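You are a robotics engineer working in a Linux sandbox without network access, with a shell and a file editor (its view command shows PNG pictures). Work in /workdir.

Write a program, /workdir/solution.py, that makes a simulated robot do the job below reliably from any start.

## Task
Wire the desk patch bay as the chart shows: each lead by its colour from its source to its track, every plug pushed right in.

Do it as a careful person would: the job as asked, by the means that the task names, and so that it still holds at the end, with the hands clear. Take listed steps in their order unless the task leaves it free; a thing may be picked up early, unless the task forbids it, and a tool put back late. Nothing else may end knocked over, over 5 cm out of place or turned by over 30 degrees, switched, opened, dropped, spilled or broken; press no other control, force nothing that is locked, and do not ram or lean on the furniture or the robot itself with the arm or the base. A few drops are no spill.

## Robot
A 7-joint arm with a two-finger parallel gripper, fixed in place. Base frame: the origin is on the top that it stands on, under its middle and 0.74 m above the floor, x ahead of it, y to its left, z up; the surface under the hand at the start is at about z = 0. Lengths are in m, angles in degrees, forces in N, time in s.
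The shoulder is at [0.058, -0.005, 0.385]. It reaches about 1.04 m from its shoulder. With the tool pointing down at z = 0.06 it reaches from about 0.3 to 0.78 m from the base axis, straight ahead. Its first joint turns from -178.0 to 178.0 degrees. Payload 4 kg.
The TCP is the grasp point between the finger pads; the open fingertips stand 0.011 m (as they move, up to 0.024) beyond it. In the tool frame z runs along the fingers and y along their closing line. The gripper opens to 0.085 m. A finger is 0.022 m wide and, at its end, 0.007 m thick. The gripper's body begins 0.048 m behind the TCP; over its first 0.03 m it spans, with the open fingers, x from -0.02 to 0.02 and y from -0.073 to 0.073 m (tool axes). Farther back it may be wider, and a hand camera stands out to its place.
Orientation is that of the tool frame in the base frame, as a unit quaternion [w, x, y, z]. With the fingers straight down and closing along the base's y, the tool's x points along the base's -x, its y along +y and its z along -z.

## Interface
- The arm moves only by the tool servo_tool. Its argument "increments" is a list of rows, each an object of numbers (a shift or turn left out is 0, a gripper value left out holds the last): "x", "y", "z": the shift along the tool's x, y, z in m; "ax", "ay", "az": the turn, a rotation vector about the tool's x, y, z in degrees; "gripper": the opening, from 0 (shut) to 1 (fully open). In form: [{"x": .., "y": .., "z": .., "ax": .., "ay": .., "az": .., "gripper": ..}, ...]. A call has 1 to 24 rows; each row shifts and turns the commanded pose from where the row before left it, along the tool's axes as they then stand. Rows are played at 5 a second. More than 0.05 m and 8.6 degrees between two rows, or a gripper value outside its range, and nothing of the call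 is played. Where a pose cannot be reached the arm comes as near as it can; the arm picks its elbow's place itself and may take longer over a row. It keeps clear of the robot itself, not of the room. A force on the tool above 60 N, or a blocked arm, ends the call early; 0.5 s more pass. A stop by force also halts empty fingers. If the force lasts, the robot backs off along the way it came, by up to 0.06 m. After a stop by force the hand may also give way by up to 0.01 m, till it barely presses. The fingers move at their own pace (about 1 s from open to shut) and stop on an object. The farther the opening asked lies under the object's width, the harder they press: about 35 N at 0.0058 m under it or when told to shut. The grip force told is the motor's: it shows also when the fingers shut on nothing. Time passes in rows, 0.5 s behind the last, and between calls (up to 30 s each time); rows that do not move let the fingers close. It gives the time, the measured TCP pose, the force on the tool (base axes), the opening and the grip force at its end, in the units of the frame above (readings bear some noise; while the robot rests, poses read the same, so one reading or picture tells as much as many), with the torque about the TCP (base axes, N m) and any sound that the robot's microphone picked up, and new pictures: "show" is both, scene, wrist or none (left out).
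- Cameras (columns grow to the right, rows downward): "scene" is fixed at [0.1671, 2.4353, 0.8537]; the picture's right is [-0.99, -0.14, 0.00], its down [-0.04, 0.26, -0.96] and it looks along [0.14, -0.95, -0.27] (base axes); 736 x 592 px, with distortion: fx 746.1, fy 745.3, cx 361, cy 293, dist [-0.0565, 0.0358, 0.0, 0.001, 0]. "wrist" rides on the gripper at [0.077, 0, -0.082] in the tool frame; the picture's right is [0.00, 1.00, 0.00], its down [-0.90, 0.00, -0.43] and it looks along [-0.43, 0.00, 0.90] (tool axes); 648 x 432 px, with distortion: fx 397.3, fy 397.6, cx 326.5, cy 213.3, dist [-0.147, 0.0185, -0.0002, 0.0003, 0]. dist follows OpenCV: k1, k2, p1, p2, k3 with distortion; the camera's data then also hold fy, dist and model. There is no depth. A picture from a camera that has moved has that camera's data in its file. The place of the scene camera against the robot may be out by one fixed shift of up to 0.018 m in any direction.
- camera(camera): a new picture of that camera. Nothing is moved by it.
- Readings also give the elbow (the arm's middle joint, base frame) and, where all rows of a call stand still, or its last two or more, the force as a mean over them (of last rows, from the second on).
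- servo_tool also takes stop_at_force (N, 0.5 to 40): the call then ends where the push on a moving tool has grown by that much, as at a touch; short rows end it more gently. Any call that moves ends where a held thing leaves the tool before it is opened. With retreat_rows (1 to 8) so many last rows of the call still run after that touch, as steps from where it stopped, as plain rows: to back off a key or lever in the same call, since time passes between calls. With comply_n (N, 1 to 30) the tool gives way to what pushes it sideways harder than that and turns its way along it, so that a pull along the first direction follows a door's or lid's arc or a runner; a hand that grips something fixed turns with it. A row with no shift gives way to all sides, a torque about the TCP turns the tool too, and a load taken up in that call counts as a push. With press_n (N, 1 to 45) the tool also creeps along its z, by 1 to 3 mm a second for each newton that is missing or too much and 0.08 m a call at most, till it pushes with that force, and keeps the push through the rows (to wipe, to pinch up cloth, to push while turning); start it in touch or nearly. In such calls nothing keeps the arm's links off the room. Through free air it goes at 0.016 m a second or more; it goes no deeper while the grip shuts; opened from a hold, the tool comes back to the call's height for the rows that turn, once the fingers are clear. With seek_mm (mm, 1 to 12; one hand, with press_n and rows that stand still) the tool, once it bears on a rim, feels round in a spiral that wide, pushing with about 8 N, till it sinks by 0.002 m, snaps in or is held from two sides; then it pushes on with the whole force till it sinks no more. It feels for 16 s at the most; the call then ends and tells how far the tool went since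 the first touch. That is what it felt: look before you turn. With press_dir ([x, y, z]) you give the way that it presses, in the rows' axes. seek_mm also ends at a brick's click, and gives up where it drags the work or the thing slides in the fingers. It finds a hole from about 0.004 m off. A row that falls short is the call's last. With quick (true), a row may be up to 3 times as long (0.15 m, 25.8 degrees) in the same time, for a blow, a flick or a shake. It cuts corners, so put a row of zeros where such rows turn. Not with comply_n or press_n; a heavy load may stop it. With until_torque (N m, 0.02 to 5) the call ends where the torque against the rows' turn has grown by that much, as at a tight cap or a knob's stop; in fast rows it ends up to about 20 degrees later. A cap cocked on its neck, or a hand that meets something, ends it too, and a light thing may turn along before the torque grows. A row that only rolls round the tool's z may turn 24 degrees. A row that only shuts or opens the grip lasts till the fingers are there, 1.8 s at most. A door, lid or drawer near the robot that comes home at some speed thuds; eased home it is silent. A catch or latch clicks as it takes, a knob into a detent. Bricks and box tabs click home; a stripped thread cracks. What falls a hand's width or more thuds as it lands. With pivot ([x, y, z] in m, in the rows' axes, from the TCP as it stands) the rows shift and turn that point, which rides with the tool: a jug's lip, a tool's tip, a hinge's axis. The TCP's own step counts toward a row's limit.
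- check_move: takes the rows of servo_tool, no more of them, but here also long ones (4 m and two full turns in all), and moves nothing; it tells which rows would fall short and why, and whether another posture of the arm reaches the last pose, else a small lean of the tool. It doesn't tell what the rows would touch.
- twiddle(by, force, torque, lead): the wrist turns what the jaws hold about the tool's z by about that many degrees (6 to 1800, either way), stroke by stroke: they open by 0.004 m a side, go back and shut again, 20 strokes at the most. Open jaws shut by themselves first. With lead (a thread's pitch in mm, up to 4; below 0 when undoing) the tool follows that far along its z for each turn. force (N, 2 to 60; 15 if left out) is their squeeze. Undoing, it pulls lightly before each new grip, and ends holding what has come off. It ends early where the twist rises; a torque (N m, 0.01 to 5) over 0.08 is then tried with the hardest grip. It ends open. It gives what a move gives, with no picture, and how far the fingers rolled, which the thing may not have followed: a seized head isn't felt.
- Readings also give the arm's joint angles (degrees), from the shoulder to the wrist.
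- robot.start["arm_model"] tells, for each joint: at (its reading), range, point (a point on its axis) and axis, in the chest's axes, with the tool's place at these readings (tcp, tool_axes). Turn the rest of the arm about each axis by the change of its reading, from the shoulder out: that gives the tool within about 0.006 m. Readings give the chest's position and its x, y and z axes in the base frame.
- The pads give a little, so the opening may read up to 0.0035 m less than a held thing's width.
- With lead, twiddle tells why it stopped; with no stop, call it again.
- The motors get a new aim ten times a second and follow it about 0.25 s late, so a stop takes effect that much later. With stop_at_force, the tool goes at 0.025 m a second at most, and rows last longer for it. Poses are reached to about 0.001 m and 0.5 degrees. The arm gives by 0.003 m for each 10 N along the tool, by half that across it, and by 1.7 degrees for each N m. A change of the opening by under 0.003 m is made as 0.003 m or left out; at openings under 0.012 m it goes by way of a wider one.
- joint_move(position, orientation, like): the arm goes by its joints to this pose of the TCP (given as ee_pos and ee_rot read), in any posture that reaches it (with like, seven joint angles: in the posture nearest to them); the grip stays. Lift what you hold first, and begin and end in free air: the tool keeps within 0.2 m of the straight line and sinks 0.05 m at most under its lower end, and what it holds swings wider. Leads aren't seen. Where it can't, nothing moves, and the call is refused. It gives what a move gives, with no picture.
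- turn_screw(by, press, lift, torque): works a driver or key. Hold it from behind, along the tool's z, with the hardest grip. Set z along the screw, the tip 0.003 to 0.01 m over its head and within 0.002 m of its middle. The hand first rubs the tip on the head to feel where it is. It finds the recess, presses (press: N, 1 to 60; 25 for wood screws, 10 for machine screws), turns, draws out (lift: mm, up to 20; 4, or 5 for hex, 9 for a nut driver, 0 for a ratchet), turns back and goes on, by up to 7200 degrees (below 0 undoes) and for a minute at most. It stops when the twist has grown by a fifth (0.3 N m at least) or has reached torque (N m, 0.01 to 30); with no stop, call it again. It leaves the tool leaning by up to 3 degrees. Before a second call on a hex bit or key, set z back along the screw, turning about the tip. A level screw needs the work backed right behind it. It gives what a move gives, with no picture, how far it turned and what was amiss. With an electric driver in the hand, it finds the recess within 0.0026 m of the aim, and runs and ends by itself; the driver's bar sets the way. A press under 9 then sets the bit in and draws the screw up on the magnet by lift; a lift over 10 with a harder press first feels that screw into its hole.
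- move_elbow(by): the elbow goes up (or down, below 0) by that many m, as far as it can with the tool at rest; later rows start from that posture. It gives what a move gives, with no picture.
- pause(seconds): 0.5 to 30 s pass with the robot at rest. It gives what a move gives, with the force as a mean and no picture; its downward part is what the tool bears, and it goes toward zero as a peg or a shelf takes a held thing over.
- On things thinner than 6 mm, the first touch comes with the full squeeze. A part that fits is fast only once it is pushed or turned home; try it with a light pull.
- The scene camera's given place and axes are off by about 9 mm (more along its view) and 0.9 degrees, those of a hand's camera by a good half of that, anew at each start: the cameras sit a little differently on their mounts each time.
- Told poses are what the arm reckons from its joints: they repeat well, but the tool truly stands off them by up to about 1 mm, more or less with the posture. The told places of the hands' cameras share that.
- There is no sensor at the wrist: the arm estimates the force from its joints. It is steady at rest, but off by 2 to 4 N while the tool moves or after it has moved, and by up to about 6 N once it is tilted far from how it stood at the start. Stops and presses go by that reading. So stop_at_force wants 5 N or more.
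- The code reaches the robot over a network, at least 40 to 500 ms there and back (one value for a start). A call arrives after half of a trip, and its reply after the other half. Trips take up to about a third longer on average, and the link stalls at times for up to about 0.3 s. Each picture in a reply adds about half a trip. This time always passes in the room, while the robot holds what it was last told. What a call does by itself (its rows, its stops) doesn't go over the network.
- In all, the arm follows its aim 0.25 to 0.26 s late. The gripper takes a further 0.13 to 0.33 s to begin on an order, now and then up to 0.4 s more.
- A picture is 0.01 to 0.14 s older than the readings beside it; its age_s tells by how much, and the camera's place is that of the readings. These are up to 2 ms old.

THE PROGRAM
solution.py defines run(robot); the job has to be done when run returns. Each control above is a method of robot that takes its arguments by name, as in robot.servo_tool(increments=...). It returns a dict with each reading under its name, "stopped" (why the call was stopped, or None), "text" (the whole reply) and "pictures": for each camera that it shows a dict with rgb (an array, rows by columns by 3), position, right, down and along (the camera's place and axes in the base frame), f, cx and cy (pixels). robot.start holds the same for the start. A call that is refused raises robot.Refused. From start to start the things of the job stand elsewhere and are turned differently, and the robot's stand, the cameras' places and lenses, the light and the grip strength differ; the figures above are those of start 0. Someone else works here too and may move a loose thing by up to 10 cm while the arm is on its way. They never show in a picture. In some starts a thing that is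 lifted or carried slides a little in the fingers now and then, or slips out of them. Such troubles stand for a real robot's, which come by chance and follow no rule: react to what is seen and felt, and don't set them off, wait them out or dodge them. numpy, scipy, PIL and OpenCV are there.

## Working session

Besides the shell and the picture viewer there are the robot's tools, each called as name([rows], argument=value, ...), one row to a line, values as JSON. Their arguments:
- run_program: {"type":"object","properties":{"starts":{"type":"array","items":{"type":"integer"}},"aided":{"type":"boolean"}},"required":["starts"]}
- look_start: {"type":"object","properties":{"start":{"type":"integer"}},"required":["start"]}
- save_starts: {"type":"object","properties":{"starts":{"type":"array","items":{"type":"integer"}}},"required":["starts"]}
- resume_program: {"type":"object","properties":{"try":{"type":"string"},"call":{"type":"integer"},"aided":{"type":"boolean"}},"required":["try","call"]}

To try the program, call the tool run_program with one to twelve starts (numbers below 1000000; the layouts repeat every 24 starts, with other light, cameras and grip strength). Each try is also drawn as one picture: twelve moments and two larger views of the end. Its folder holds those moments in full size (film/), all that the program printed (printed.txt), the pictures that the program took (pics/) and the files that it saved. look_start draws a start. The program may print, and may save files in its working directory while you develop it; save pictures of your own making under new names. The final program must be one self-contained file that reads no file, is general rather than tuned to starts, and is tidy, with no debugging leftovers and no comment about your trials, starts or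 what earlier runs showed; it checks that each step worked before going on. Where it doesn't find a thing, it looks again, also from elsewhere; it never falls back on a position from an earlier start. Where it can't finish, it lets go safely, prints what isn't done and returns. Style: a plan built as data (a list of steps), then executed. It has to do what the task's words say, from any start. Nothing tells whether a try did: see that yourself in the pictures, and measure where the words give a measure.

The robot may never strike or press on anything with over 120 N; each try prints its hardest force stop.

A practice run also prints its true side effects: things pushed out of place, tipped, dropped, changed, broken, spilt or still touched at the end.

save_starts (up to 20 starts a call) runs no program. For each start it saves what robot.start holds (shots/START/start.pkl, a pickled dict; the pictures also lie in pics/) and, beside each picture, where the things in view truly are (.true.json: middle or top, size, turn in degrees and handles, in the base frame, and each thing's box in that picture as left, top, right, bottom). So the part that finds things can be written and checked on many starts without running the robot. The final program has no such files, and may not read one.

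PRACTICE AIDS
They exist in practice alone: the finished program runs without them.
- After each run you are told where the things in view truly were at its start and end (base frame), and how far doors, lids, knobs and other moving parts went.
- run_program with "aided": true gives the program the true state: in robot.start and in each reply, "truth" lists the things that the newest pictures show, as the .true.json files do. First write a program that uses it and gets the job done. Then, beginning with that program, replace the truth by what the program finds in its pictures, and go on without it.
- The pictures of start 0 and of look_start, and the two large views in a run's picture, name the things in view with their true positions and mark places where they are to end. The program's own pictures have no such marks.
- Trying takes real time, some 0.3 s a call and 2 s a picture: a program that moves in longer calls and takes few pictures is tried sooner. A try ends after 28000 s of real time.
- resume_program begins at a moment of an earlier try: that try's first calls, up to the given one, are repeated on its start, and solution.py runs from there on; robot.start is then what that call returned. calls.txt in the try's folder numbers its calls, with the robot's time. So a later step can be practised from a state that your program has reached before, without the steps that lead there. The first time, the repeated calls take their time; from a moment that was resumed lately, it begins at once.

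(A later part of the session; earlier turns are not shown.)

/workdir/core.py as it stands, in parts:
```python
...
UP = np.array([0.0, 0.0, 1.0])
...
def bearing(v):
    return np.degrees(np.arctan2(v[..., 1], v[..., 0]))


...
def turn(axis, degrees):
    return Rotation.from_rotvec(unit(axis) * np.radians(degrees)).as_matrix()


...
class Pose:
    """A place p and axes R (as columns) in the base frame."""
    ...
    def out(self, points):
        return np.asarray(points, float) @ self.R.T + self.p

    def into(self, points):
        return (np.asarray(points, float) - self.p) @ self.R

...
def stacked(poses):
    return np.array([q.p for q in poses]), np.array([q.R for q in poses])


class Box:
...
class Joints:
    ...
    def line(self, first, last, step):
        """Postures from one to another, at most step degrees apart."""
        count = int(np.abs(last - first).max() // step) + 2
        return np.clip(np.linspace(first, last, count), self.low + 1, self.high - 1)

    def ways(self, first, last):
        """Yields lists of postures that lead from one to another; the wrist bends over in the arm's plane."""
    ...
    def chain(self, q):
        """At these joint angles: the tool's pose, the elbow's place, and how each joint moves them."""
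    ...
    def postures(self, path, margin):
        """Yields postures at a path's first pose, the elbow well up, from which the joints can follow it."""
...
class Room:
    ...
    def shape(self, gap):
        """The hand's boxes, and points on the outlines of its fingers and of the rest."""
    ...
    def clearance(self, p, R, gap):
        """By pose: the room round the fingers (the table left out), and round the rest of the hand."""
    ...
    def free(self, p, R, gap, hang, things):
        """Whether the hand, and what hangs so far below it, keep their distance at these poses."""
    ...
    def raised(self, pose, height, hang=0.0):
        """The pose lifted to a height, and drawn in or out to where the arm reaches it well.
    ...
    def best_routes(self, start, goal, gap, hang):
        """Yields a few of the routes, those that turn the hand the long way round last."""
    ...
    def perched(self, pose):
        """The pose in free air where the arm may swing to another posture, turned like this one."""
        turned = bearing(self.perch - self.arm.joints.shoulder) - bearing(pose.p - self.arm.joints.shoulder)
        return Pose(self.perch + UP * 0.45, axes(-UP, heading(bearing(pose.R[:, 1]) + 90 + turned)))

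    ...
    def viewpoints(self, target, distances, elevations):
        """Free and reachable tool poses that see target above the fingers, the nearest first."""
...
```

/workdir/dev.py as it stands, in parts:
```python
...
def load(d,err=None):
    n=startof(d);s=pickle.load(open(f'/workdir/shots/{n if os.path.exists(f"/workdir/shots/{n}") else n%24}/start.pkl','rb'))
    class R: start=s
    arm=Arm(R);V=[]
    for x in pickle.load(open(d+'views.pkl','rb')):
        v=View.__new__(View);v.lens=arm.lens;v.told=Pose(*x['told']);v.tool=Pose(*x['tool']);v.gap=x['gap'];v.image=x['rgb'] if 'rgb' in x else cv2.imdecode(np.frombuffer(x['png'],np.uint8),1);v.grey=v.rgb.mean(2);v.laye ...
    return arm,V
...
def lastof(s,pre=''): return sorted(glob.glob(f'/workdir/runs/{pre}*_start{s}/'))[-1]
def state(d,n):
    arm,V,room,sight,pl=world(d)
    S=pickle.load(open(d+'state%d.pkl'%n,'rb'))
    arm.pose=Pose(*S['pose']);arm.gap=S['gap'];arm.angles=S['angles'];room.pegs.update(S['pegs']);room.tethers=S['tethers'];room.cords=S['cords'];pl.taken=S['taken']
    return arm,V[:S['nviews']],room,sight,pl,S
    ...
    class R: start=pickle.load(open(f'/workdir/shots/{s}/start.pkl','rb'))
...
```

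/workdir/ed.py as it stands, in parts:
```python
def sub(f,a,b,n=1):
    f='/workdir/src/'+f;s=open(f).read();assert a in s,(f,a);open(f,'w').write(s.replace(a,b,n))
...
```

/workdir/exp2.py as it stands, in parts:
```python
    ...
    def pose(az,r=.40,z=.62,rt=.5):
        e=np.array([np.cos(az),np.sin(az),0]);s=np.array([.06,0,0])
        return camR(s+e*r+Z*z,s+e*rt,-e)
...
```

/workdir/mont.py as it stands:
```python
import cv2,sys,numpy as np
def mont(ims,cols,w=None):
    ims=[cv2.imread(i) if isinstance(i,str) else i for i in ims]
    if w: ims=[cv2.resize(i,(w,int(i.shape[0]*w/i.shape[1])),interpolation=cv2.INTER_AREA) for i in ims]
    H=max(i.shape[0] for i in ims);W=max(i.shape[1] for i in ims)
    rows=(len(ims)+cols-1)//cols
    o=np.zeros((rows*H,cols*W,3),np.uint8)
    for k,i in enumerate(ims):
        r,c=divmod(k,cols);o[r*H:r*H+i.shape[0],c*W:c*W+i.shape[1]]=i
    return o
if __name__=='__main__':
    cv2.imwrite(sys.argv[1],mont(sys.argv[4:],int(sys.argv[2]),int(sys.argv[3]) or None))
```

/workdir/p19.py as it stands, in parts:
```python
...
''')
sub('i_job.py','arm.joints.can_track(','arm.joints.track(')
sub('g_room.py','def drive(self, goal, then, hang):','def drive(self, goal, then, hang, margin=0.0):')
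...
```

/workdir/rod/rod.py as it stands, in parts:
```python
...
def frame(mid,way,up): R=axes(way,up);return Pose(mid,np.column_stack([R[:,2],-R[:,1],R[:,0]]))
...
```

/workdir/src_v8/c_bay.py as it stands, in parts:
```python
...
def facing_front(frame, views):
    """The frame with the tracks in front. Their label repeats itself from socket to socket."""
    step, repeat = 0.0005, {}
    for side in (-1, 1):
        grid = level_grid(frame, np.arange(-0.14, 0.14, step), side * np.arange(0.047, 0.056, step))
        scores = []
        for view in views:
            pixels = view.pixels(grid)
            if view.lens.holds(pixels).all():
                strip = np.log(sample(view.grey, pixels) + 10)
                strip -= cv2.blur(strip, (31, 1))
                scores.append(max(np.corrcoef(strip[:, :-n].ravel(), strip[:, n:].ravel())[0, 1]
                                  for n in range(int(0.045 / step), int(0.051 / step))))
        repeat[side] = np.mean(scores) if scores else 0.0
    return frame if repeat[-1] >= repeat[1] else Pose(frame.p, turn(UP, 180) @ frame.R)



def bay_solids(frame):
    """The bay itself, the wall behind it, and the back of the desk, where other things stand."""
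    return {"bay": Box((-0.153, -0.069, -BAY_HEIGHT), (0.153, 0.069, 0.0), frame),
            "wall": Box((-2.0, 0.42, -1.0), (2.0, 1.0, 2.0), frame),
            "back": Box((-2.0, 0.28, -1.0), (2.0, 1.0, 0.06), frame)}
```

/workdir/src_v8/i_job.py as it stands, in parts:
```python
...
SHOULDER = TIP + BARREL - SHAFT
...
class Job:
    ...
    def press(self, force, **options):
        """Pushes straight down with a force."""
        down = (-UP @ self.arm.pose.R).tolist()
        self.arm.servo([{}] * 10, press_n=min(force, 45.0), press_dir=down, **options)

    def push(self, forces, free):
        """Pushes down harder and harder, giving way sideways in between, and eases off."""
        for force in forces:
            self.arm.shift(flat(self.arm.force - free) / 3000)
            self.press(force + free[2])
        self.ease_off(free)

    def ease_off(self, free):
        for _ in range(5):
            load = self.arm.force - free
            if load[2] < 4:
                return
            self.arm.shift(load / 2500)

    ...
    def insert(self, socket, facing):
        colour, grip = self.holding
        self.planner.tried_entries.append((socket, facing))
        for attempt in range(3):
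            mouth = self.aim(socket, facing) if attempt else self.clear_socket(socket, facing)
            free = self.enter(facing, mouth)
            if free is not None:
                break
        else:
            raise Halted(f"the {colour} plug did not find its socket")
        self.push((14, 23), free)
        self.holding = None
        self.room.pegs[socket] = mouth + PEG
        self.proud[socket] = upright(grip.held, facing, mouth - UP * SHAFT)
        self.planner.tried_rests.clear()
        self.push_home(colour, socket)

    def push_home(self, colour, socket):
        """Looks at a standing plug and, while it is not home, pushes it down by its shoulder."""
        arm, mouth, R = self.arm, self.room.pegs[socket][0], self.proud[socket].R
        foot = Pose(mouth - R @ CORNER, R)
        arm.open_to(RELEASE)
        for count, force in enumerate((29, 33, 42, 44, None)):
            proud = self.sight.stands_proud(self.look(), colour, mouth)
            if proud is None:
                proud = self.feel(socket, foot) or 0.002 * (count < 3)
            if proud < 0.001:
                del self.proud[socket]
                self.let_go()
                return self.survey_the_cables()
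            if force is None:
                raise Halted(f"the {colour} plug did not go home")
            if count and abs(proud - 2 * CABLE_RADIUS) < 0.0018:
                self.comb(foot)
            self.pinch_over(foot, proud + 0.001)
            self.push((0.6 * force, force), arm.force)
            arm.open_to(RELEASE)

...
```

```bash
cd /workdir && cat trace.py && cat dev.py && cat t68.py && cat ev.sh lg.sh
```

```text
# ---- development tracing
import pickle,time,traceback,functools
LOG=open('log.txt','w')
np.set_printoptions(precision=4,suppress=True,linewidth=170)
STATE={'t':0,'calls':0,'truth':[]}
def log(*a): print('%6.1f #%d'%(STATE['t'],STATE['calls']),*a,file=LOG,flush=True)
VIEWS=[]
def short(x):
    if isinstance(x,Plug): return 'Plug(%s %s %.2f)'%(np.round(x.middle,4),np.round(x.way,2),x.score)
    if isinstance(x,Grip): return 'Grip(%s a%d%s c%.1f %s)'%('cable%d'%(x.reach*100) if x.reach else '',x.angle,'f'*x.flip,x.cost,short(x.plug))
    if isinstance(x,Pose): return 'Pose(%s z%s)'%(np.round(x.p,3),np.round(x.R[:,2],2))
    if isinstance(x,View): return 'V%d'%x.number
    if isinstance(x,(list,tuple)): return '['+', '.join(short(y) for y in x[:3])+(' ..%d'%len(x) if len(x)>3 else '')+']'
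    if isinstance(x,np.ndarray): return str(np.round(x,3))
    if isinstance(x,float): return '%.4g'%x
    return str(x)[:80]
def hook(cls,name,after=None,before=True):
    f=getattr(cls,name)
    @functools.wraps(f)
    def g(self,*a,**k):
        if before: log('>',name,*map(short,a),k or '')
        t=time.process_time()
        try: r=f(self,*a,**k)
        except Halted as e:
            if not hasattr(e,'told'):
                e.told=1;log('!',name,e);dump()
            raise
        if after: after(self,r,a,time.process_time()-t)
        return r
    setattr(cls,name,g)
def pdir(t):
    s=np.sin(np.radians(t['tilt']));return heading(np.float64(t['yaw']-90))*s-UP*np.cos(np.radians(t['tilt']))
def err(p,colour):
    T=[t for t in STATE['truth'] if t['name']==colour+' plug']
    if not T: return ''
    t=min(T,key=lambda t:np.linalg.norm(p.at(.012)-t['centre']))
    return 'err %s tilt %d/%d'%(np.round((p.at(.012)-t['centre'])*1000,1),between(p.way,-UP),t['tilt'])
def dump():
    j=STATE.get('job')
    if not j or not j.planner: return
    h=j.holding
    pickle.dump(dict(pose=(j.arm.pose.p,j.arm.pose.R),gap=j.arm.gap,angles=j.arm.angles,pegs=j.room.pegs,cords=j.room.cords,tethers=j.room.tethers,taken=j.planner.taken,nviews=len(VIEWS),wiring=j.wiring,
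        holding=h and (h[0],h[1].held.middle,h[1].held.way)),open('state%d.pkl'%STATE['calls'],'wb'))
_init=Job.__init__
def __init(s,r): _init(s,r);STATE['job']=s
Job.__init__=__init
class Spy:
    def __init__(s,r): s.r=r;s.Refused=r.Refused;s.start=r.start
    def __getattr__(s,n):
        f=getattr(s.r,n)
        def g(**k):
            STATE['calls']+=1
            try: r=f(**k)
            except s.Refused as e: log('REFUSED',n,str(e)[:300]);raise
            STATE['t']=r.get('time_s',STATE['t']);STATE['reply']=r
            if r.get('truth'): STATE['truth']=r['truth']
            if r.get('stopped'): log('STOP',r['stopped'][:70],r['ee_pos'],r['wrist_force'])
            if r.get('sound'): log('SOUND',r['sound'])
            if n=='check_move' and 'every row is in reach' not in r['text']: log('check:',r['text'][:110].replace('\n',' '))
            if n=='joint_move': log('joint_move',r['joint angles'])
            return r
        return g
def _look(self,v,a,t): v.number=len(VIEWS);VIEWS.append(dict(told=(v.told.p,v.told.R),tool=(v.tool.p,v.tool.R),gap=v.gap,truth=[t for t in STATE['truth'] if 'plug' in t['name'] or 'lead' in t['name']],png=cv2.imencode('.png',v.image)[1].tobytes()));log('view',len(VIEWS)-1,np.round(v.camera.p,2))
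hook(Arm,'look',_look,False)
for n in ('first_end','second_end','fetch','take','insert','find_the_bay','read_the_chart','survey_the_table','put_down','straighten','make_room','mend','comb'): hook(Job,n)
hook(Job,'measure_the_bay',lambda s,r,a,t:log('bay',s.bay.p,bearing(s.bay.R[:,0]),s.arm.lens.mount.p,s.wiring))
hook(Job,'press',lambda s,r,a,t:log('pressed',a,s.arm.pose.p,s.arm.force,s.arm.gap),False)
hook(Job,'checked',lambda s,r,a,t:log('checked',r and short(r.plug),err(r.plug,a[0]) if r and r.radius>.004 else ''),False)
hook(Sight,'plugs',lambda s,r,a,t:log('plugs',a[1],[short(p)+err(p,a[1]) for p in r]),False)
HELD=[]
def _held(s,r,a,t):
    c=s.holding[0];w=r.moved(s.arm.pose);log('in hand',short(r),s.arm.gap,err(w,c))
    HELD.append((len(VIEWS)-1,c,r.middle,r.way,[t for t in STATE['truth'] if t['name']==c+' plug']))
hook(Job,'measure_held',_held,False)
def mir(s,v): return v@s.bay.R*[s.planner.side,1,1]
def _found(s,r,a,t):
    o=[]
    for p in r[0]:
        c=mir(s,p.middle-flat(s.bay.p));o.append('(%.3f %.3f %.3f h%d)'%(*c,bearing(mir(s,p.way))%360))
        if s.plugged(a[0]): c=mir(s,p.middle-flat(s.planner.mouth(s.ends(a[0])[0])));o.append('r%d D%d'%(np.linalg.norm(c[:2])*1000,bearing(c)%360))
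    log('found',a[0],*o)
hook(Job,'find',_found,False)
TRACKS=[]
_follow=Arm.follow
def follow(s,path,*a,**k):
    q=s.angles.copy();p0=s.pose;r=_follow(s,path,*a,**k);TRACKS.append((q,[(p.p,p.R) for p in [p0,*path]],s.angles.copy(),r))
    if not r: log('fell short',s.angles)
    return r
Arm.follow=follow
def _proud(s,r,a,t):
    T=[t for t in STATE['truth'] if t['name'].endswith('plug') and np.linalg.norm(flat(t['centre']-a[2]))<.01]
    log('proud','?' if r is None else '%.1f'%(r*1000),[t['centre'][2] for t in T])
hook(Sight,'stands_proud',_proud,False)
hook(Sight,'littered',lambda s,r,a,t:r and log('littered'),False)
hook(Job,'feel',lambda s,r,a,t:log('felt',r),False)
hook(Job,'pinch_over',lambda s,r,a,t:log('pinched',r),False)
hook(Arm,'swing',lambda s,r,a,t:log('joint_move',r,np.round(a[0]),s.angles),False)
hook(Planner,'curls',lambda s,r,a,t:log('curls',r,{k:round(float(v),1) for k,v in s.rest_costs(a[0]).items()},'%.1fs'%t),False)
deg=lambda s,v:round(bearing(v@s.bay.R*[s.side,1,1])%360)
hook(Planner,'to_second',lambda s,r,a,t:len(a)>3 or log('to second',[(round(float(x[0]),1),x[1].angle,round(bearing(x[2]@s.bay.R*[s.side,1,1])%360),round(float(x[3][3].p[2]),2)) for x in r],'%.1fs'%t),False)
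hook(Room,'travel',lambda s,r,a,t:r or log('travel failed',short(a[0])),False)
hook(Planner,'to_first',lambda s,r,a,t:len(a)<4 or log('to first',a[1],[(round(float(x[0]),1),deg(s,x[1].middle-flat(s.mouth(a[0][0]))),deg(s,x[2]),int(x[3][4].p[2]*1000)) for x in r],'%.1fs'%t),False)
hook(Planner,'lanes',lambda s,r,a,t:log('lanes',len(r),short(r[:1]),'%.1fs'%t),False)
hook(Planner,'any_grips',lambda s,r,a,t:log('any grips',len(a[1]),short(r),'%.1fs'%t),False)
hook(Sight,'cable',lambda s,r,a,t:CORDS.append((a[1],r,[v.number for v in a[0]])),False)
CORDS=[]
hook(Job,'trace',lambda s,r,a,t:log('traced',[(''.join(str(int(np.clip(q.score+.5,0,9))) for q in S),int(sum(wrap(bearing(b.way)-bearing(a.way)) for a,b in zip(S[6:],S[7:])))) for S in r]),False)
hook(Job,'survey_the_cables',lambda s,r,a,t:dump(),False)
_run=run
def run(robot):
    try: _run(Spy(robot))
    except Exception: log(traceback.format_exc()[-300:])
    finally:
        pickle.dump(TRACKS,open('tracks.pkl','wb'))
        pickle.dump((CORDS,HELD),open('cords.pkl','wb'))
        pickle.dump(VIEWS,open('views.pkl','wb'))
from core import *
import pickle,glob,os,time
from mont import mont
np.set_printoptions(precision=4,suppress=True,linewidth=170)
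def lastrun(k=-1): return sorted(glob.glob('/workdir/runs/*/'))[k]
def startof(d): return int(d.rstrip('/').split('start')[-1].split('_')[0])
def load(d,err=None):
    n=startof(d);s=pickle.load(open(f'/workdir/shots/{n if os.path.exists(f"/workdir/shots/{n}") else n%24}/start.pkl','rb'))
    class R: start=s
    arm=Arm(R);V=[]
    for x in pickle.load(open(d+'views.pkl','rb')):
        v=View.__new__(View);v.lens=arm.lens;v.told=Pose(*x['told']);v.tool=Pose(*x['tool']);v.gap=x['gap'];v.image=x['rgb'] if 'rgb' in x else cv2.imdecode(np.frombuffer(x['png'],np.uint8),1);v.grey=v.rgb.mean(2);v.layers={};V.append(v)
    return arm,V
def tri(vs,px):
    A=np.zeros((3,3));b=np.zeros(3)
    for v,p in zip(vs,px):
        r=unit(v.rays(np.array(p,float)));M=np.eye(3)-np.outer(r,r);A+=M;b+=M@v.camera.p
    return np.linalg.solve(A,b)
def bgr(v): return v.rgb[...,::-1].astype(np.uint8).copy()
def world(d,first=3):
    """rebuilds calibration, sight, planner from a run's views"""
    arm,V=load(d)
    import re
    L=open(d+'log.txt').read()
    idx=lambda name:int(re.search(r'view (\d+)',L[L.index('> '+name):]).group(1))
    a,b=idx('measure_the_bay'),idx('survey_the_table')
    fr=[f for f in map(find_bay,V[:a]) if f][0]
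    fr=facing_front(calibrate(arm.lens,V[:a],fr)[0],V[:a])
    ch=find_chart(V[a-1],fr)
    if not ch or not read_chart(V[a-1],ch[1],table_grey(V[:a],fr)): fr=Pose(fr.p,turn(UP,180)@fr.R);ch=find_chart(V[a-1],fr);print('flipped',d)
    grey=table_grey(V[:a],fr)
    fr,n=calibrate(arm.lens,V[a:b],fr)
    room=Room(arm);room.solids.update(chart_solids(ch[0]));room.add_bay(fr)
    sight=Sight(fr,room,grey);room.front=-fr.R[:,1]
    return arm,V,room,sight,Planner(room,sight)
def lastof(s,pre=''): return sorted(glob.glob(f'/workdir/runs/{pre}*_start{s}/'))[-1]
def state(d,n):
    arm,V,room,sight,pl=world(d)
    S=pickle.load(open(d+'state%d.pkl'%n,'rb'))
    arm.pose=Pose(*S['pose']);arm.gap=S['gap'];arm.angles=S['angles'];room.pegs.update(S['pegs']);room.tethers=S['tethers'];room.cords=S['cords'];pl.taken=S['taken']
    return arm,V[:S['nviews']],room,sight,pl,S
def layout(s):
    b,c,e=pickle.load(open('/workdir/lay24.pkl','rb'))[s]
    class R: start=pickle.load(open(f'/workdir/shots/{s}/start.pkl','rb'))
    arm=Arm(R);arm.lens.error=Pose(*e);arm.gap=OPEN;room=Room(arm);room.solids.update(chart_solids(Pose(*c)));room.add_bay(Pose(*b))
    sight=Sight(Pose(*b),room,np.ones(3,np.float32));pl=Planner(room,sight);pl.taken=np.zeros((300,300),bool)
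    W={'red':[2,0],'orange':[3,5],'yellow':[0,1],'green':[4,2],'blue':[1,3],'white':[5,4]}
    E=sorted((tuple(sorted(zip((TRACK,SOURCE),w),key=pl.nearness,reverse=True)) for w in W.values()),key=lambda e:pl.nearness(e[0]))
    return arm,room,sight,pl,E
def name(pl,e): return 'TS'[e[0]]+str(e[1] if pl.side>0 else 5-e[1])
from dev import *
import re
for s,want in ((43,(430,340,1130,3300)),(45,(430,845)),(41,(680,)),(31,(1885,))):
    d=lastof(s,'045');L=open(d+'log.txt').read().split('\n');arm,V,room,sight,pl=world(d);del V
    ns=sorted(int(f.split('state')[1][:-4]) for f in glob.glob(d+'state*.pkl'))
    M=[m for m in (re.search(r'#(\d+) > straighten (\w+) Plug\(\[(.*?)\] \[(.*?)\]',l) for l in L) if m]
    for w in want:
        m=min(M,key=lambda m:abs(int(m[1])-w));n=int(m[1]);plug=Plug(*(np.array(x.split(),float) for x in m.groups()[2:]))
        S=pickle.load(open(d+'state%d.pkl'%max(k for k in ns if k<=n),'rb'));room.pegs.clear();room.pegs.update(S['pegs']);room.cords=S['cords'];room.tethers=S['tethers']
        G=list(pl.around(plug,(40,50,60,70),(False,)));p,R=stacked([g.pose for g in G]);b=stacked([g.before for g in G])[0]
        f,bd=room.clearance(p,R,OPEN)
        print(s,n,(pl.bay.into(plug.middle)[:2]*[pl.side,1]).round(3),int(bearing(plug.way@pl.bay.R*[pl.side,1,1])%360),'strain',np.maximum(pl.joints.strain(p,R),pl.joints.strain(b,R)).round(),'fing',(f*1000).round(),'body',(bd*1000).round(),'pegs',((room.distances(p,R,OPEN,room.pegs.values()).min(1)-PLUG_RADIUS)*1000).round())
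#!/bin/bash
# one line per step: failures only
for s in "$@"; do f=$(ls -d runs/${RUN}*_start$s/log.txt | tail -1); echo == $f
python3 - $f <<'P'
import sys,re
out=[''];last=None
for l in open(sys.argv[1]):
    m=re.match(r' *([\d.]+) #(\d+) (.*)',l)
    if not m:
        if 'Error' in l or 'line' in l: out.append('\n'+l.strip()[:150])
        continue
    n,t=m[2],m[3]
    if re.match(r'> (first_end|second_end|mend)',t): w=t.split();out.append('\n#%s %s %s:'%(n,w[1][0:3],w[2]))
    elif re.match(r'> (fetch|straighten|nudge|pull|sweep|comb)',t): out.append(' '+t.split()[1])
    elif t[0]=="!" and len(t.split())>2:
        msg=t.split(' ',2)[2][:70]
        out.append(' [#%s %s]'%(n,msg))
    elif t.startswith('STOP') and 'force on the tool changed' in t: out.append(' seek')
    elif t.startswith('STOP') and 'it sank' not in t: out.append(' STOP#%s(%s)'%(n,t.split(':',1)[-1][1:40]))
    elif t.startswith('found') and ' D' in t: out.append(' '+re.sub(r'.* h(\d+)\) r(\d+) D(\d+).*',r'r\2D\3h\1',t))
    elif t.startswith('joint_move'): out.append('' if out[-1] in (' J','') else ' J')
    elif t.startswith('> take') and 'cable' in t: out.append(' c'+(re.search(r'cable(\d+)',t) or 'xx')[1])
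    elif t.startswith('SOUND'): out.append(' '+t[:40])
    elif t.startswith('littered'): out.append(' L')
    elif t.startswith('felt'): out.append(' f%d'%(float(t.split()[1])*1000))
    elif t.startswith('proud'): out.append(' p'+t.split()[1])
seen=set()
for line in ''.join(out).split('\n'):
    k=re.sub(r'#\d+|red|yellow|green|blue|white|orange','',line)
    if '[' in k and k in seen: continue
    seen.add(k)
    if line: print(line)
P
done
#!/bin/bash
# lg.sh start from to [width]
f=$(ls -d runs/${RUN}*_start$1/log.txt | tail -1)
awk -v a=$2 -v b=$3 '{n=substr($2,2)+0; if (n>=a && n<=b) print}' $f | grep -v " view " | sed 's/np.float64//g' | cut -c8-${4:-200}
```

```bash
cd /workdir && cp -r src src_v9 && ls shots/43/pics runs | tail -30; python3 - <<'P'
import json,glob
for s in (43,41):
    for f in glob.glob(f'shots/{s}/pics/*scene*.true.json'):
        for t in json.load(open(f)):
            if 'plug' not in str(t.get('name')) and 'lead' not in str(t.get('name')): print(s,{k:v for k,v in t.items() if k!='box'})
P
```

```text
041_start2
041_start6
041_start8
042_start12
042_start13
042_start19
042_start2
042_start6
042_start9
043_start0
043_start13
043_start18
043_start2
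043_start6
043_start9
044_start11
045_start31
045_start41
045_start43
045_start45
045_start46
045_start47

shots/43/pics:
000_scene.json
000_scene.png
000_scene.true.json
000_wrist.json
000_wrist.png
000_wrist.true.jsonTraceback (most recent call last):
  File "<stdin>", line 5, in <module>
AttributeError: 'str' object has no attribute 'get'
```

```bash
cd /workdir && python3 - <<'P'
import json,glob
for s in (43,41):
    for f in glob.glob(f'shots/{s}/pics/*scene*.true.json'):
        J=json.load(open(f))
        T=J if isinstance(J,list) else [v for v in J.values() if isinstance(v,list)][0]
        for t in T:
            if 'plug' not in str(t.get('name')) and 'lead' not in str(t.get('name')): print(s,{k:v for k,v in t.items() if k!='box'})
P
RUN=045 ./ev.sh 43 41 | grep -i stop | cut -c1-250
```

```text
#310 sec yellow: STOP#314(the arm was blocked (hand on something ) [#314 a move was stopped: stopped in row 5: the arm was blocked (hand on som] J
#48 fir yellow: J p-0.2 STOP#115(the force on the tool passed its limit ) [#115 a move was stopped: stopped in row 12: the force on the tool passed it]
```

View /workdir/shots/43/pics/000_scene.png

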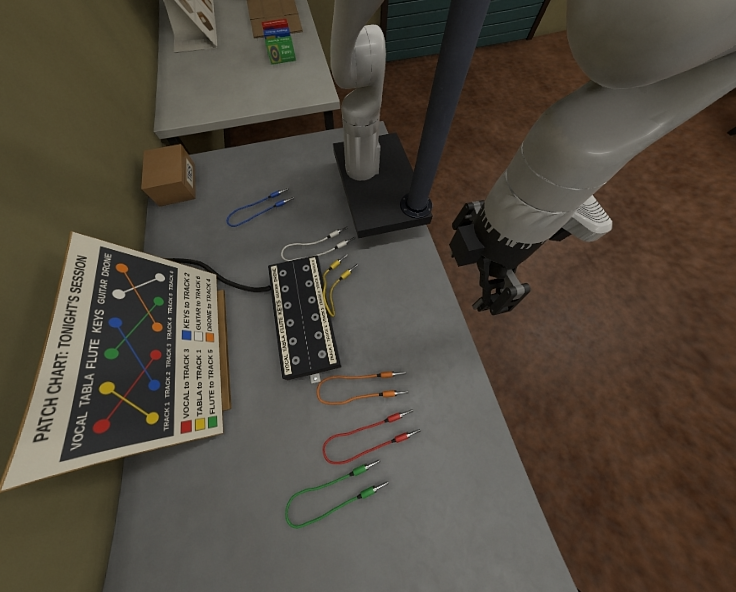

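```bash
cd /workdir && RUN=045 ./lg.sh 43 308 318 200; RUN=045 ./lg.sh 41 108 118 200; python3 - <<'P'
from dev import *
for s,n in ((43,314),(41,115)):
    d=lastof(s,'045')
    arm,V,room,sight,pl,S=state(d,n)
    tool,elbow,*_=arm.joints.chain(arm.angles)
    print(s,arm.angles,'tcp',arm.pose.p,'z',arm.pose.R[:,2],'bay',room.solids['bay'].pose.into(arm.pose.p),'elbow',elbow,room.solids['bay'].pose.into(elbow))
    pts=np.concatenate(room.shape(arm.gap)[1]);w=room.solids['bay'].pose.into(arm.pose.out(pts));print(w.min(0),w.max(0), w[w[:,1].argmax()])
P
ls runs/045_start41/film runs/045_start41/*.png
```

```text
#310 travel failed Pose([0.347 0.24  0.309] z[-0.23  0.41 -0.88])
#310 travel failed Pose([0.384 0.251 0.3  ] z[-0.44  0.35 -0.83])
#310 travel failed Pose([0.374 0.194 0.362] z[-0.23  0.41 -0.88])
#310 travel failed Pose([0.417 0.236 0.269] z[-0.44  0.6  -0.67])
#310 travel failed Pose([0.347 0.24  0.309] z[-0.23  0.41 -0.88])
#310 travel failed Pose([0.382 0.311 0.408] z[-0.19  0.12 -0.97])
#310 travel failed Pose([0.433 0.326 0.3  ] z[-0.55  0.09 -0.83])
#310 travel failed Pose([0.411 0.205 0.354] z[-0.44  0.35 -0.83])
#310 travel failed Pose([0.347 0.24  0.309] z[-0.23  0.41 -0.88])
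#310 travel failed Pose([0.382 0.311 0.408] z[-0.19  0.12 -0.97])
#310 travel failed Pose([0.433 0.326 0.3  ] z[-0.55  0.09 -0.83])
#310 travel failed Pose([0.411 0.205 0.354] z[-0.44  0.35 -0.83])
#310 travel failed Pose([0.347 0.24  0.309] z[-0.23  0.41 -0.88])
#310 travel failed Pose([0.382 0.311 0.408] z[-0.19  0.12 -0.97])
#310 travel failed Pose([0.433 0.326 0.3  ] z[-0.55  0.09 -0.83])
#310 travel failed Pose([0.411 0.205 0.354] z[-0.44  0.35 -0.83])
#310 > second_end yellow 
#314 STOP stopped in row 5: the arm was blocked (hand on something outside); the [0.5943, 0.3415, 0.8175] [-1.1, 1.1, -5.4]
#314 ! swing a move was stopped: stopped in row 5: the arm was blocked (hand on something outside); the commanded pose is now the measured one
#314 > put_down 
#115 STOP stopped in row 12: the force on the tool passed its limit at 69 N (the [0.7668, -0.0231, 0.8689] [-0.4, 2.4, -1.1]
#115 ! swing a move was stopped: stopped in row 12: the force on the tool passed its limit at 69 N (the readings are from after the stop); the commanded pose is now the measured one
#115 > put_down 
43 [ 31.1  27.5 -33.5  88.  -37.9 -87.7  81.4] tcp [0.5943 0.3415 0.8175] z [ 0.8375 -0.0841  0.5399] bay [0.0376 0.2845 0.7723] elbow [0.227  0.0932 0.7599] [ 0.2876 -0.0816  0.7147]
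[-0.0504 -0.0469  0.5319] [0.1025 0.3157 0.8104] [0.0234 0.3157 0.7711]
41 [-11.6  14.4 -13.2  79.9  -5.5 -22.5  26.3] tcp [ 0.7668 -0.0231  0.8689] z [ 0.949  -0.0354  0.3133] bay [-0.1473  0.2481  0.8238] elbow [ 0.1599 -0.0262  0.7928] [ 0.2861 -0.1768  0.7477]
[-0.1802 -0.0442  0.658 ] [0.1186 0.2822 0.8913] [-0.1467  0.2822  0.8274]
runs/045_start41/film.png

runs/045_start41/film:
00_0s.png
01_84s.png
02_182s.png
03_359s.png
04_701s.png
05_959s.png
06_1315s.png
07_1809s.png
08_2468s.png
09_2884s.png
10_3367s.png
11_3831s.png
```

look_start(start=41)

```text
time_s: 0.0
ee_pos: [0.4129, -0.2112, 0.2971]
ee_rot: [0.0, 0.0, 1.0, 0.0]
wrist_force: [0.0, 0.0, 0.0]
ft_torque: [0.0, 0.0, 0.0]
finger_gap: 0.0851
grip_force: 0.1
joint angles: [-10.9, 21.6, 27.3, 103.3, -11.5, 57.9, -137.2]
elbow: [0.2128, -0.036, 0.7749]
chest position: [-0.0001, -0.0, 0.3848]
chest axes: [[1.0, 0.0, 0.0], [0.0, 1.0, 0.0], [0.0, 0.0, 1.0]]
pictures: runs/047_start41/pics/000_scene.png, runs/047_start41/pics/000_wrist.png
```

```bash
cd /workdir && python3 - <<'P'
import cv2,glob,numpy as np
F=[f'shots/{s}/pics/000_scene.png' for s in (41,0,1,2,3,4,5,6,7,8,9,10)]
I=[cv2.resize(cv2.imread(f),(480,380)) for f in F]
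cv2.imwrite('v/a.png',np.vstack([np.hstack(I[i:i+4]) for i in range(0,12,4)]))
P
```

```text
(no output)
```

View /workdir/v/a.png

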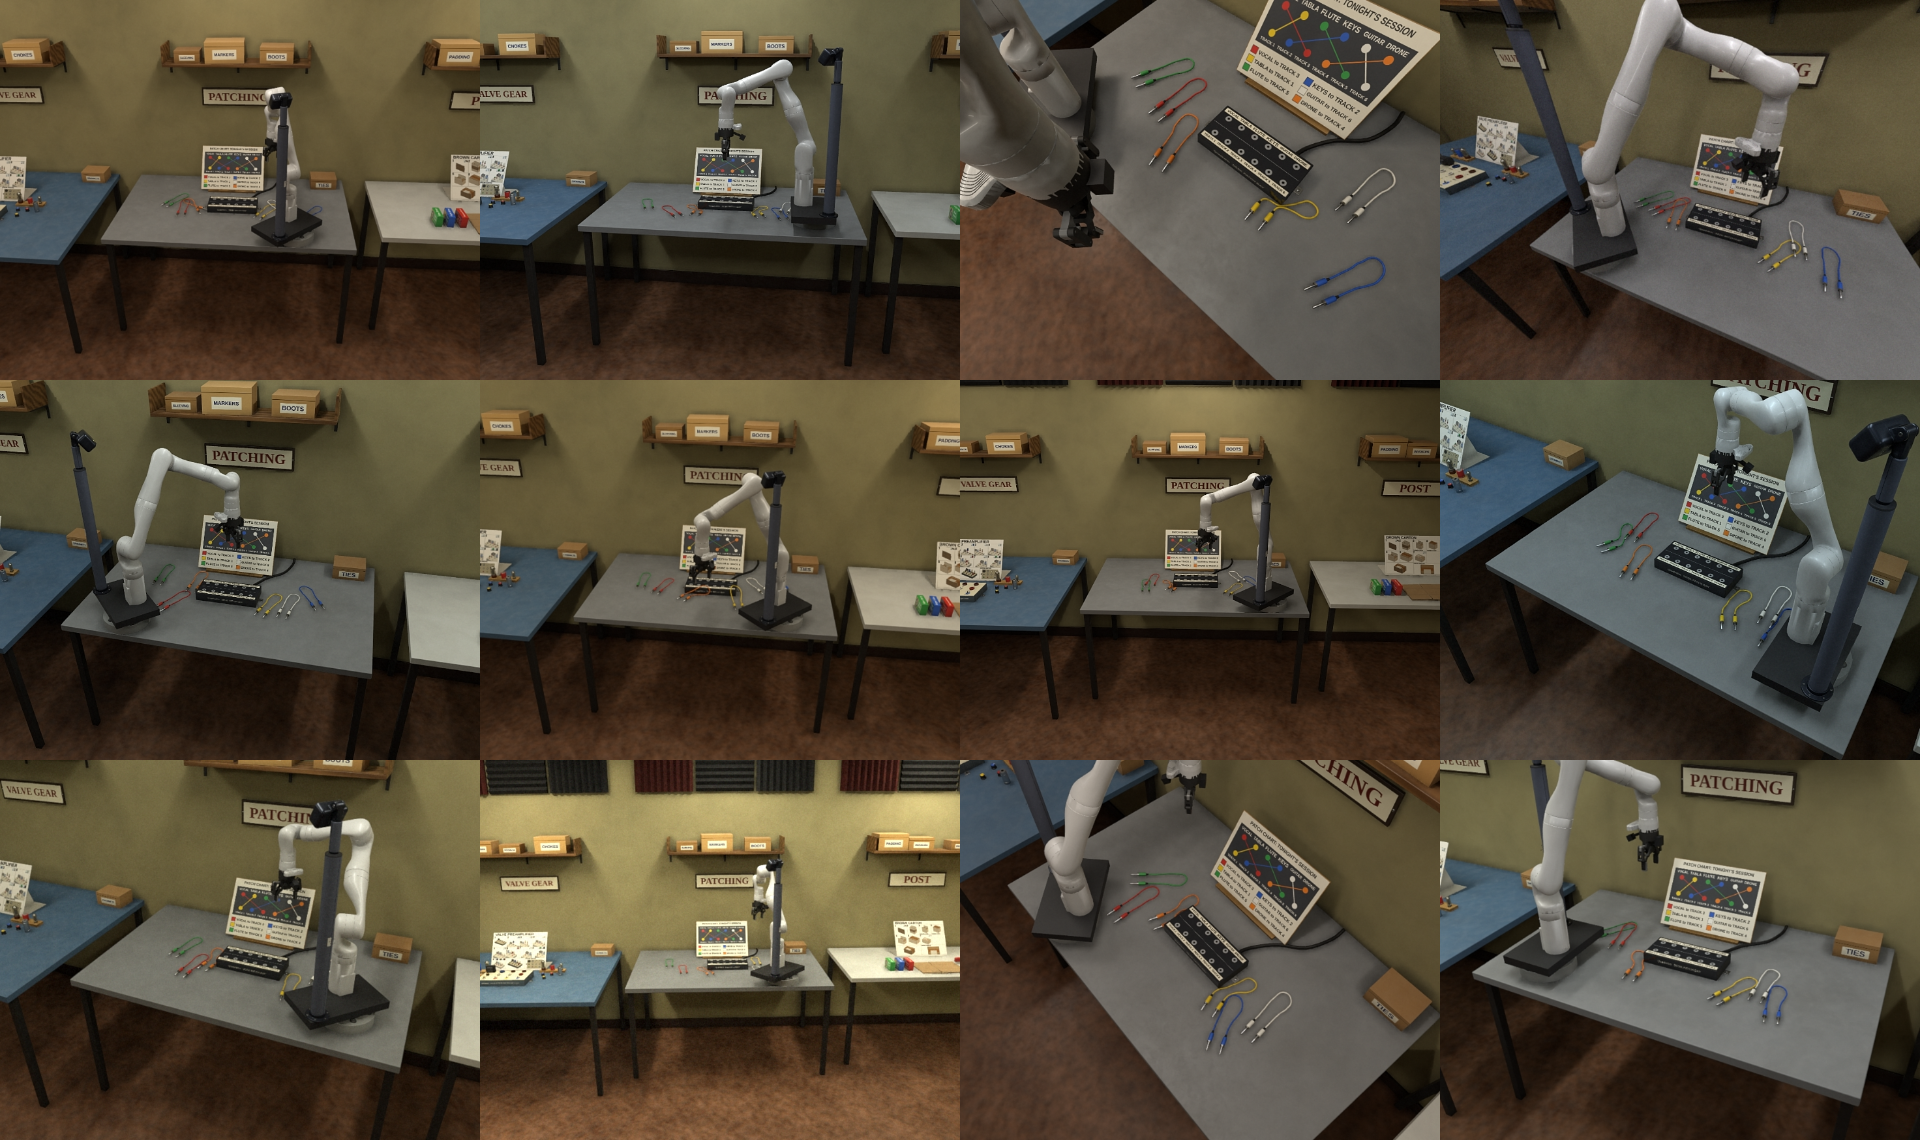

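```bash
cd /workdir && RUN=045 ./lg.sh 43 285 310 220 | uniq | head -50; RUN=045 ./lg.sh 43 310 345 220 | grep -v "travel failed" | head -30; for s in 43 47 41 45 31 46; do grep -c "travel failed" runs/045_start$s/log.txt; done;  for s in 0 2 6 13 18 9; do grep -c "travel failed" runs/043_start$s/log.txt; done
```

```text
#286 pressed ((21.7),) [0.3585 0.4411 0.0832] [-0.6 -3.5 21.4] 0.0129
#290 proud 9.4 [0.062]
#293 pinched 0.0063
#295 pressed ((16.7),) [0.3541 0.445  0.115 ] [-1.5 -4.1 15.3] 0.0063
#297 pressed ((28.3),) [0.3544 0.4443 0.1041] [-0.8 -6.2 28.2] 0.0063
#302 proud -0.2 [0.052]
#310 travel failed Pose([0.347 0.24  0.309] z[-0.23  0.41 -0.88])
#310 travel failed Pose([0.384 0.251 0.3  ] z[-0.44  0.35 -0.83])
#310 travel failed Pose([0.374 0.194 0.362] z[-0.23  0.41 -0.88])
#310 travel failed Pose([0.417 0.236 0.269] z[-0.44  0.6  -0.67])
#310 travel failed Pose([0.347 0.24  0.309] z[-0.23  0.41 -0.88])
#310 travel failed Pose([0.382 0.311 0.408] z[-0.19  0.12 -0.97])
#310 travel failed Pose([0.433 0.326 0.3  ] z[-0.55  0.09 -0.83])
#310 travel failed Pose([0.411 0.205 0.354] z[-0.44  0.35 -0.83])
#310 travel failed Pose([0.347 0.24  0.309] z[-0.23  0.41 -0.88])
#310 travel failed Pose([0.382 0.311 0.408] z[-0.19  0.12 -0.97])
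#310 travel failed Pose([0.433 0.326 0.3  ] z[-0.55  0.09 -0.83])
#310 travel failed Pose([0.411 0.205 0.354] z[-0.44  0.35 -0.83])
#310 travel failed Pose([0.347 0.24  0.309] z[-0.23  0.41 -0.88])
#310 travel failed Pose([0.382 0.311 0.408] z[-0.19  0.12 -0.97])
#310 travel failed Pose([0.433 0.326 0.3  ] z[-0.55  0.09 -0.83])
#310 travel failed Pose([0.411 0.205 0.354] z[-0.44  0.35 -0.83])
#310 > second_end yellow 
#310 > second_end yellow 
#314 STOP stopped in row 5: the arm was blocked (hand on something outside); the [0.5943, 0.3415, 0.8175] [-1.1, 1.1, -5.4]
#314 ! swing a move was stopped: stopped in row 5: the arm was blocked (hand on something outside); the commanded pose is now the measured one
#314 > put_down 
#334 joint_move True [ 48.  28.  -0.  77.  -0. -25.  79.] [ 44.1  27.8  -5.3  76.5  -1.4 -24.7  83.7]
#335 joint_move True [48. 28.  0. 77.  0. 25. 79.] [48.5 27.7  1.7 76.6 -2.1 24.7 81. ]
#337 joint_move True [ 16.  16.   0.  96. -34.  79.  49.] [ 20.8  15.5   6.3  95.9 -35.6  80.2  50. ]
#340 > second_end yellow 
#343 plugs yellow ['Plug([0.1906 0.4803 0.0066] [-0.87 -0.49 -0.01] 0.85)err [ 0.1  0.4 -0.5] tilt 89/90', 'Plug([0.2437 0.3806 0.0467] [0.21 0.12 0.97] 0.51)err [-95.8 -69.9   6.4] tilt 166/0']
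46
6
8
8
8
7
12
8
6
11
2
5
```

```bash
cd /workdir && cat > p23.py <<'P'
from ed import *
sub('c_bay.py','''    return frame if repeat[-1] >= repeat[1] else Pose(frame.p, turn(UP, 180) @ frame.R)



def''','''    return frame if repeat[-1] >= repeat[1] else Pose(frame.p, turn(UP, 180) @ frame.R)


def''')
sub('c_bay.py','the wall behind it, and the back','the wall behind it with its shelf, and the back')
sub('c_bay.py','''            "back":''','''            "shelf": Box((-2.0, 0.22, 0.68), (2.0, 1.0, 2.0), frame),
            "back":''')
sub('i_job.py','''        """Pushes down harder and harder, giving way sideways in between, and eases off."""''',
'''        """Pushes down harder and harder, giving way sideways in between; the height that it got to."""''')
sub('i_job.py','''            self.press(force + free[2])
        self.ease_off(free)
''','''            self.press(force + free[2])
        height = self.arm.pose.p[2]
        self.ease_off(free)
        return height
''')
sub('i_job.py','''        self.push((14, 23), free)
''','''        height = self.push((14, 23), free)
''')
sub('i_job.py','''        self.push_home(colour, socket)

    def push_home(self, colour, socket):
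        """Looks at a standing plug and, while it is not home, pushes it down by its shoulder."""
''','''        self.push_home(colour, socket, height - self.proud[socket].p[2] - 0.001)

    def push_home(self, colour, socket, least=0.0):
        """Looks at a standing plug and, while it is not home, pushes it down by its shoulder.

        least is how far it stands out at the least, by the height at which the last push ended.
        """
''')
sub('i_job.py','''            if proud < 0.001:
''','''            if least > 0.001:
                proud = max(proud, least + 0.002)
            if proud < 0.001:
''')
sub('i_job.py','''            self.push((0.6 * force, force), arm.force)
''','''            least = self.push((0.6 * force, force), arm.force) - foot.p[2] - SHOULDER - 0.0045
''')
P
python3 p23.py && ./build.sh && cat t64.py && cat > t69.py <<'P'
from dev import *
d=lastof(43,'045');print(sorted(glob.glob(d+'state3*.pkl')))
arm,V,room,sight,pl,S=state(d,310)
print(arm.angles,arm.pose.p,arm.pose.R[:,2],room.perch,bearing(room.perch))
J=arm.joints
for goal in room.viewpoints(pl.bay.out((0,-.04,.03)),(.38,.456),(45,60,80))[:12:3]:
  for perch in (room.raised(goal,.42),room.perched(goal)):
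    for route in room.best_routes(perch,goal,arm.gap,0):
      for posture in J.postures([perch,*route],0):
        o=[]
        for stops in J.ways(arm.angles,posture):
            legs = zip([arm.angles, *stops], stops)
            p, R = stacked([J.chain(q)[0] for a, b in legs for q in J.line(a, b, 5)])
            o.append((round(p[:,2].min(),2),round(p[:,2].max(),2),np.minimum(*room.clearance(p,R,arm.gap)).min().round(3)))
        print(posture.round(),o)
      break
P
timeout 500 python3 t69.py | sed 's/np.float64//g'
```

```text
import glob,re,numpy as np
rows=[];sh=[]
for f in sorted(glob.glob('runs/04[35]*/log.txt')):
    home=None;z=None;first=False;pin=None
    for l in open(f):
        m=re.search(r'in hand Plug\(\[(.*?)\] \[(.*?)\]',l)
        if m:
            a,b=(np.array(x.split(),float) for x in m.groups());b/=np.linalg.norm(b);home=.015+a@b+.0485;first=True;ang=np.degrees(np.arccos(b[2]));held=(a,b)
        m=re.search(r'pressed \(.*?([\d.]+)\)?,\) \[(.*?)\] \[(.*?)\] ([\d.]+)',l)
        if m: z=float(m[2].split()[2]);F=float(m[3].split()[2]);gap=float(m[4])
        m=re.search(r'pinched ([\d.]+)',l)
        if m: pin=float(m[1])
        m=re.search(r'#(\d+) proud (\S+) \[(.*)\]',l)
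        if m and m[3] and z:
            t=(float(m[3].split(',')[0])-.052)*1000
            if first: rows.append((round((z-home)*1000,1),round(t),m[2],f[9:-8],m[1]))
            else:
                a,b=held;corner=np.array([.011,0,.025]);sh.append((round((z-(.045+corner@b+.033))*1000,1),round(t),m[2],round(F),pin,gap,f[9:-8],m[1]))
            first=False
for T in (range(-2,2),range(2,8),range(8,15),range(15,40)):
    print('truth',T,' '.join('%s'%r[0] for r in sorted(rows) if r[1] in T))
print('picture off:',[r for r in rows if r[2]=='?' or abs(float(r[2])-r[1])>1.5])
print('after shoulder push')
for T in (range(-2,2),range(2,8),range(8,15),range(15,40)):
    print('truth',T,' '.join('%s/%d/%.1f'%(r[0],r[3],r[5]*1000) for r in sorted(sh) if r[1] in T))
print('picture off:',[r for r in sh if r[2]=='?' or abs(float(r[2])-r[1])>1.5])
['/workdir/runs/045_start43/state3005.pkl', '/workdir/runs/045_start43/state3021.pkl', '/workdir/runs/045_start43/state3041.pkl', '/workdir/runs/045_start43/state310.pkl', '/workdir/runs/045_start43/state3129.pkl', '/workdir/runs/045_start43/state314.pkl', '/workdir/runs/045_start43/state3146.pkl', '/workdir/runs/045_start43/state3227.pkl', '/workdir/runs/045_start43/state3289.pkl', '/workdir/runs/045_start43/state3373.pkl', '/workdir/runs/045_start43/state3390.pkl', '/workdir/runs/045_start43/state340.pkl', '/workdir/runs/045_start43/state3442.pkl', '/workdir/runs/045_start43/state3458.pkl', '/workdir/runs/045_start43/state3479.pkl', '/workdir/runs/045_start43/state3555.pkl', '/workdir/runs/045_start43/state3575.pkl', '/workdir/runs/045_start43/state3631.pkl']
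[   3.    70.   -96.3   53.2 -157.4  -96.5   73.3] [0.3996 0.4095 0.4504] [-0.6647  0.4638 -0.5857] [0.0605 0.46   0.    ] 82.51287623901125
[ 18.  13.   0.  96. -28.  79. -71.] [((0.29), (0.57), (-0.219)), ((0.34), (0.73), (-0.094)), ((0.09), (0.45), (-0.29))]
[ 18.  13.   0.  96. 152. -79. 109.] [((0.33), (0.93), (-0.17)), ((0.33), (0.98), (-0.155)), ((0.33), (0.94), (-0.185))]
[  76.   21.  -22.   73.    8.   87. -107.] [((0.29), (0.62), (-0.13)), ((0.34), (0.86), (-0.005)), ((0.09), (0.45), (-0.29))]
[ 40.  20.  -0.  80. -12.  84. -69.] [((0.28), (0.59), (-0.202)), ((0.33), (0.8), (-0.096)), ((0.09), (0.45), (-0.29))]
[ 40.  20.  -0.  80. 168. -84. 111.] [((0.33), (0.95), (-0.158)), ((0.33), (1.02), (-0.139)), ((0.33), (0.94), (-0.185))]
[ 76.  21. -22.  73.   8.  87. -86.] [((0.29), (0.62), (-0.13)), ((0.34), (0.86), (-0.004)), ((0.09), (0.45), (-0.29))]
[  65.   24.  -41.   73. -165.  -88.   87.] [((0.42), (0.45), (0.004)), ((0.42), (0.45), (0.003)), ((0.42), (0.47), (-0.002))]
[  41.   36.   -0.   56.  -12.  104. -114.] [((0.27), (0.59), (-0.24)), ((0.32), (0.83), (-0.138)), ((0.09), (0.45), (-0.29))]
[  41.   36.   -0.   56.  168. -104.   66.] [((0.31), (0.93), (-0.16)), ((0.31), (1.01), (-0.151)), ((0.33), (0.92), (-0.164))]
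[  90.   20.   -0.   73.    0.   86. -120.] [((0.29), (0.62), (-0.096)), ((0.34), (0.87), (0.024)), ((0.09), (0.45), (-0.29))]
[  65.   24.  -41.   73. -165.  -88.   47.] [((0.42), (0.45), (0.004)), ((0.42), (0.45), (0.004)), ((0.42), (0.47), (0.004))]
[  34.   23.    0.   79.  -18.   89. -134.] [((0.28), (0.58), (-0.22)), ((0.33), (0.78), (-0.118)), ((0.09), (0.45), (-0.29))]
[ 34.  23.   0.  79. 162. -89.  46.] [((0.32), (0.94), (-0.161)), ((0.32), (1.01), (-0.151)), ((0.33), (0.94), (-0.182))]
[  90.   20.   -0.   73.    0.   86. -148.] [((0.29), (0.62), (-0.096)), ((0.34), (0.87), (0.024)), ((0.09), (0.45), (-0.29))]
```

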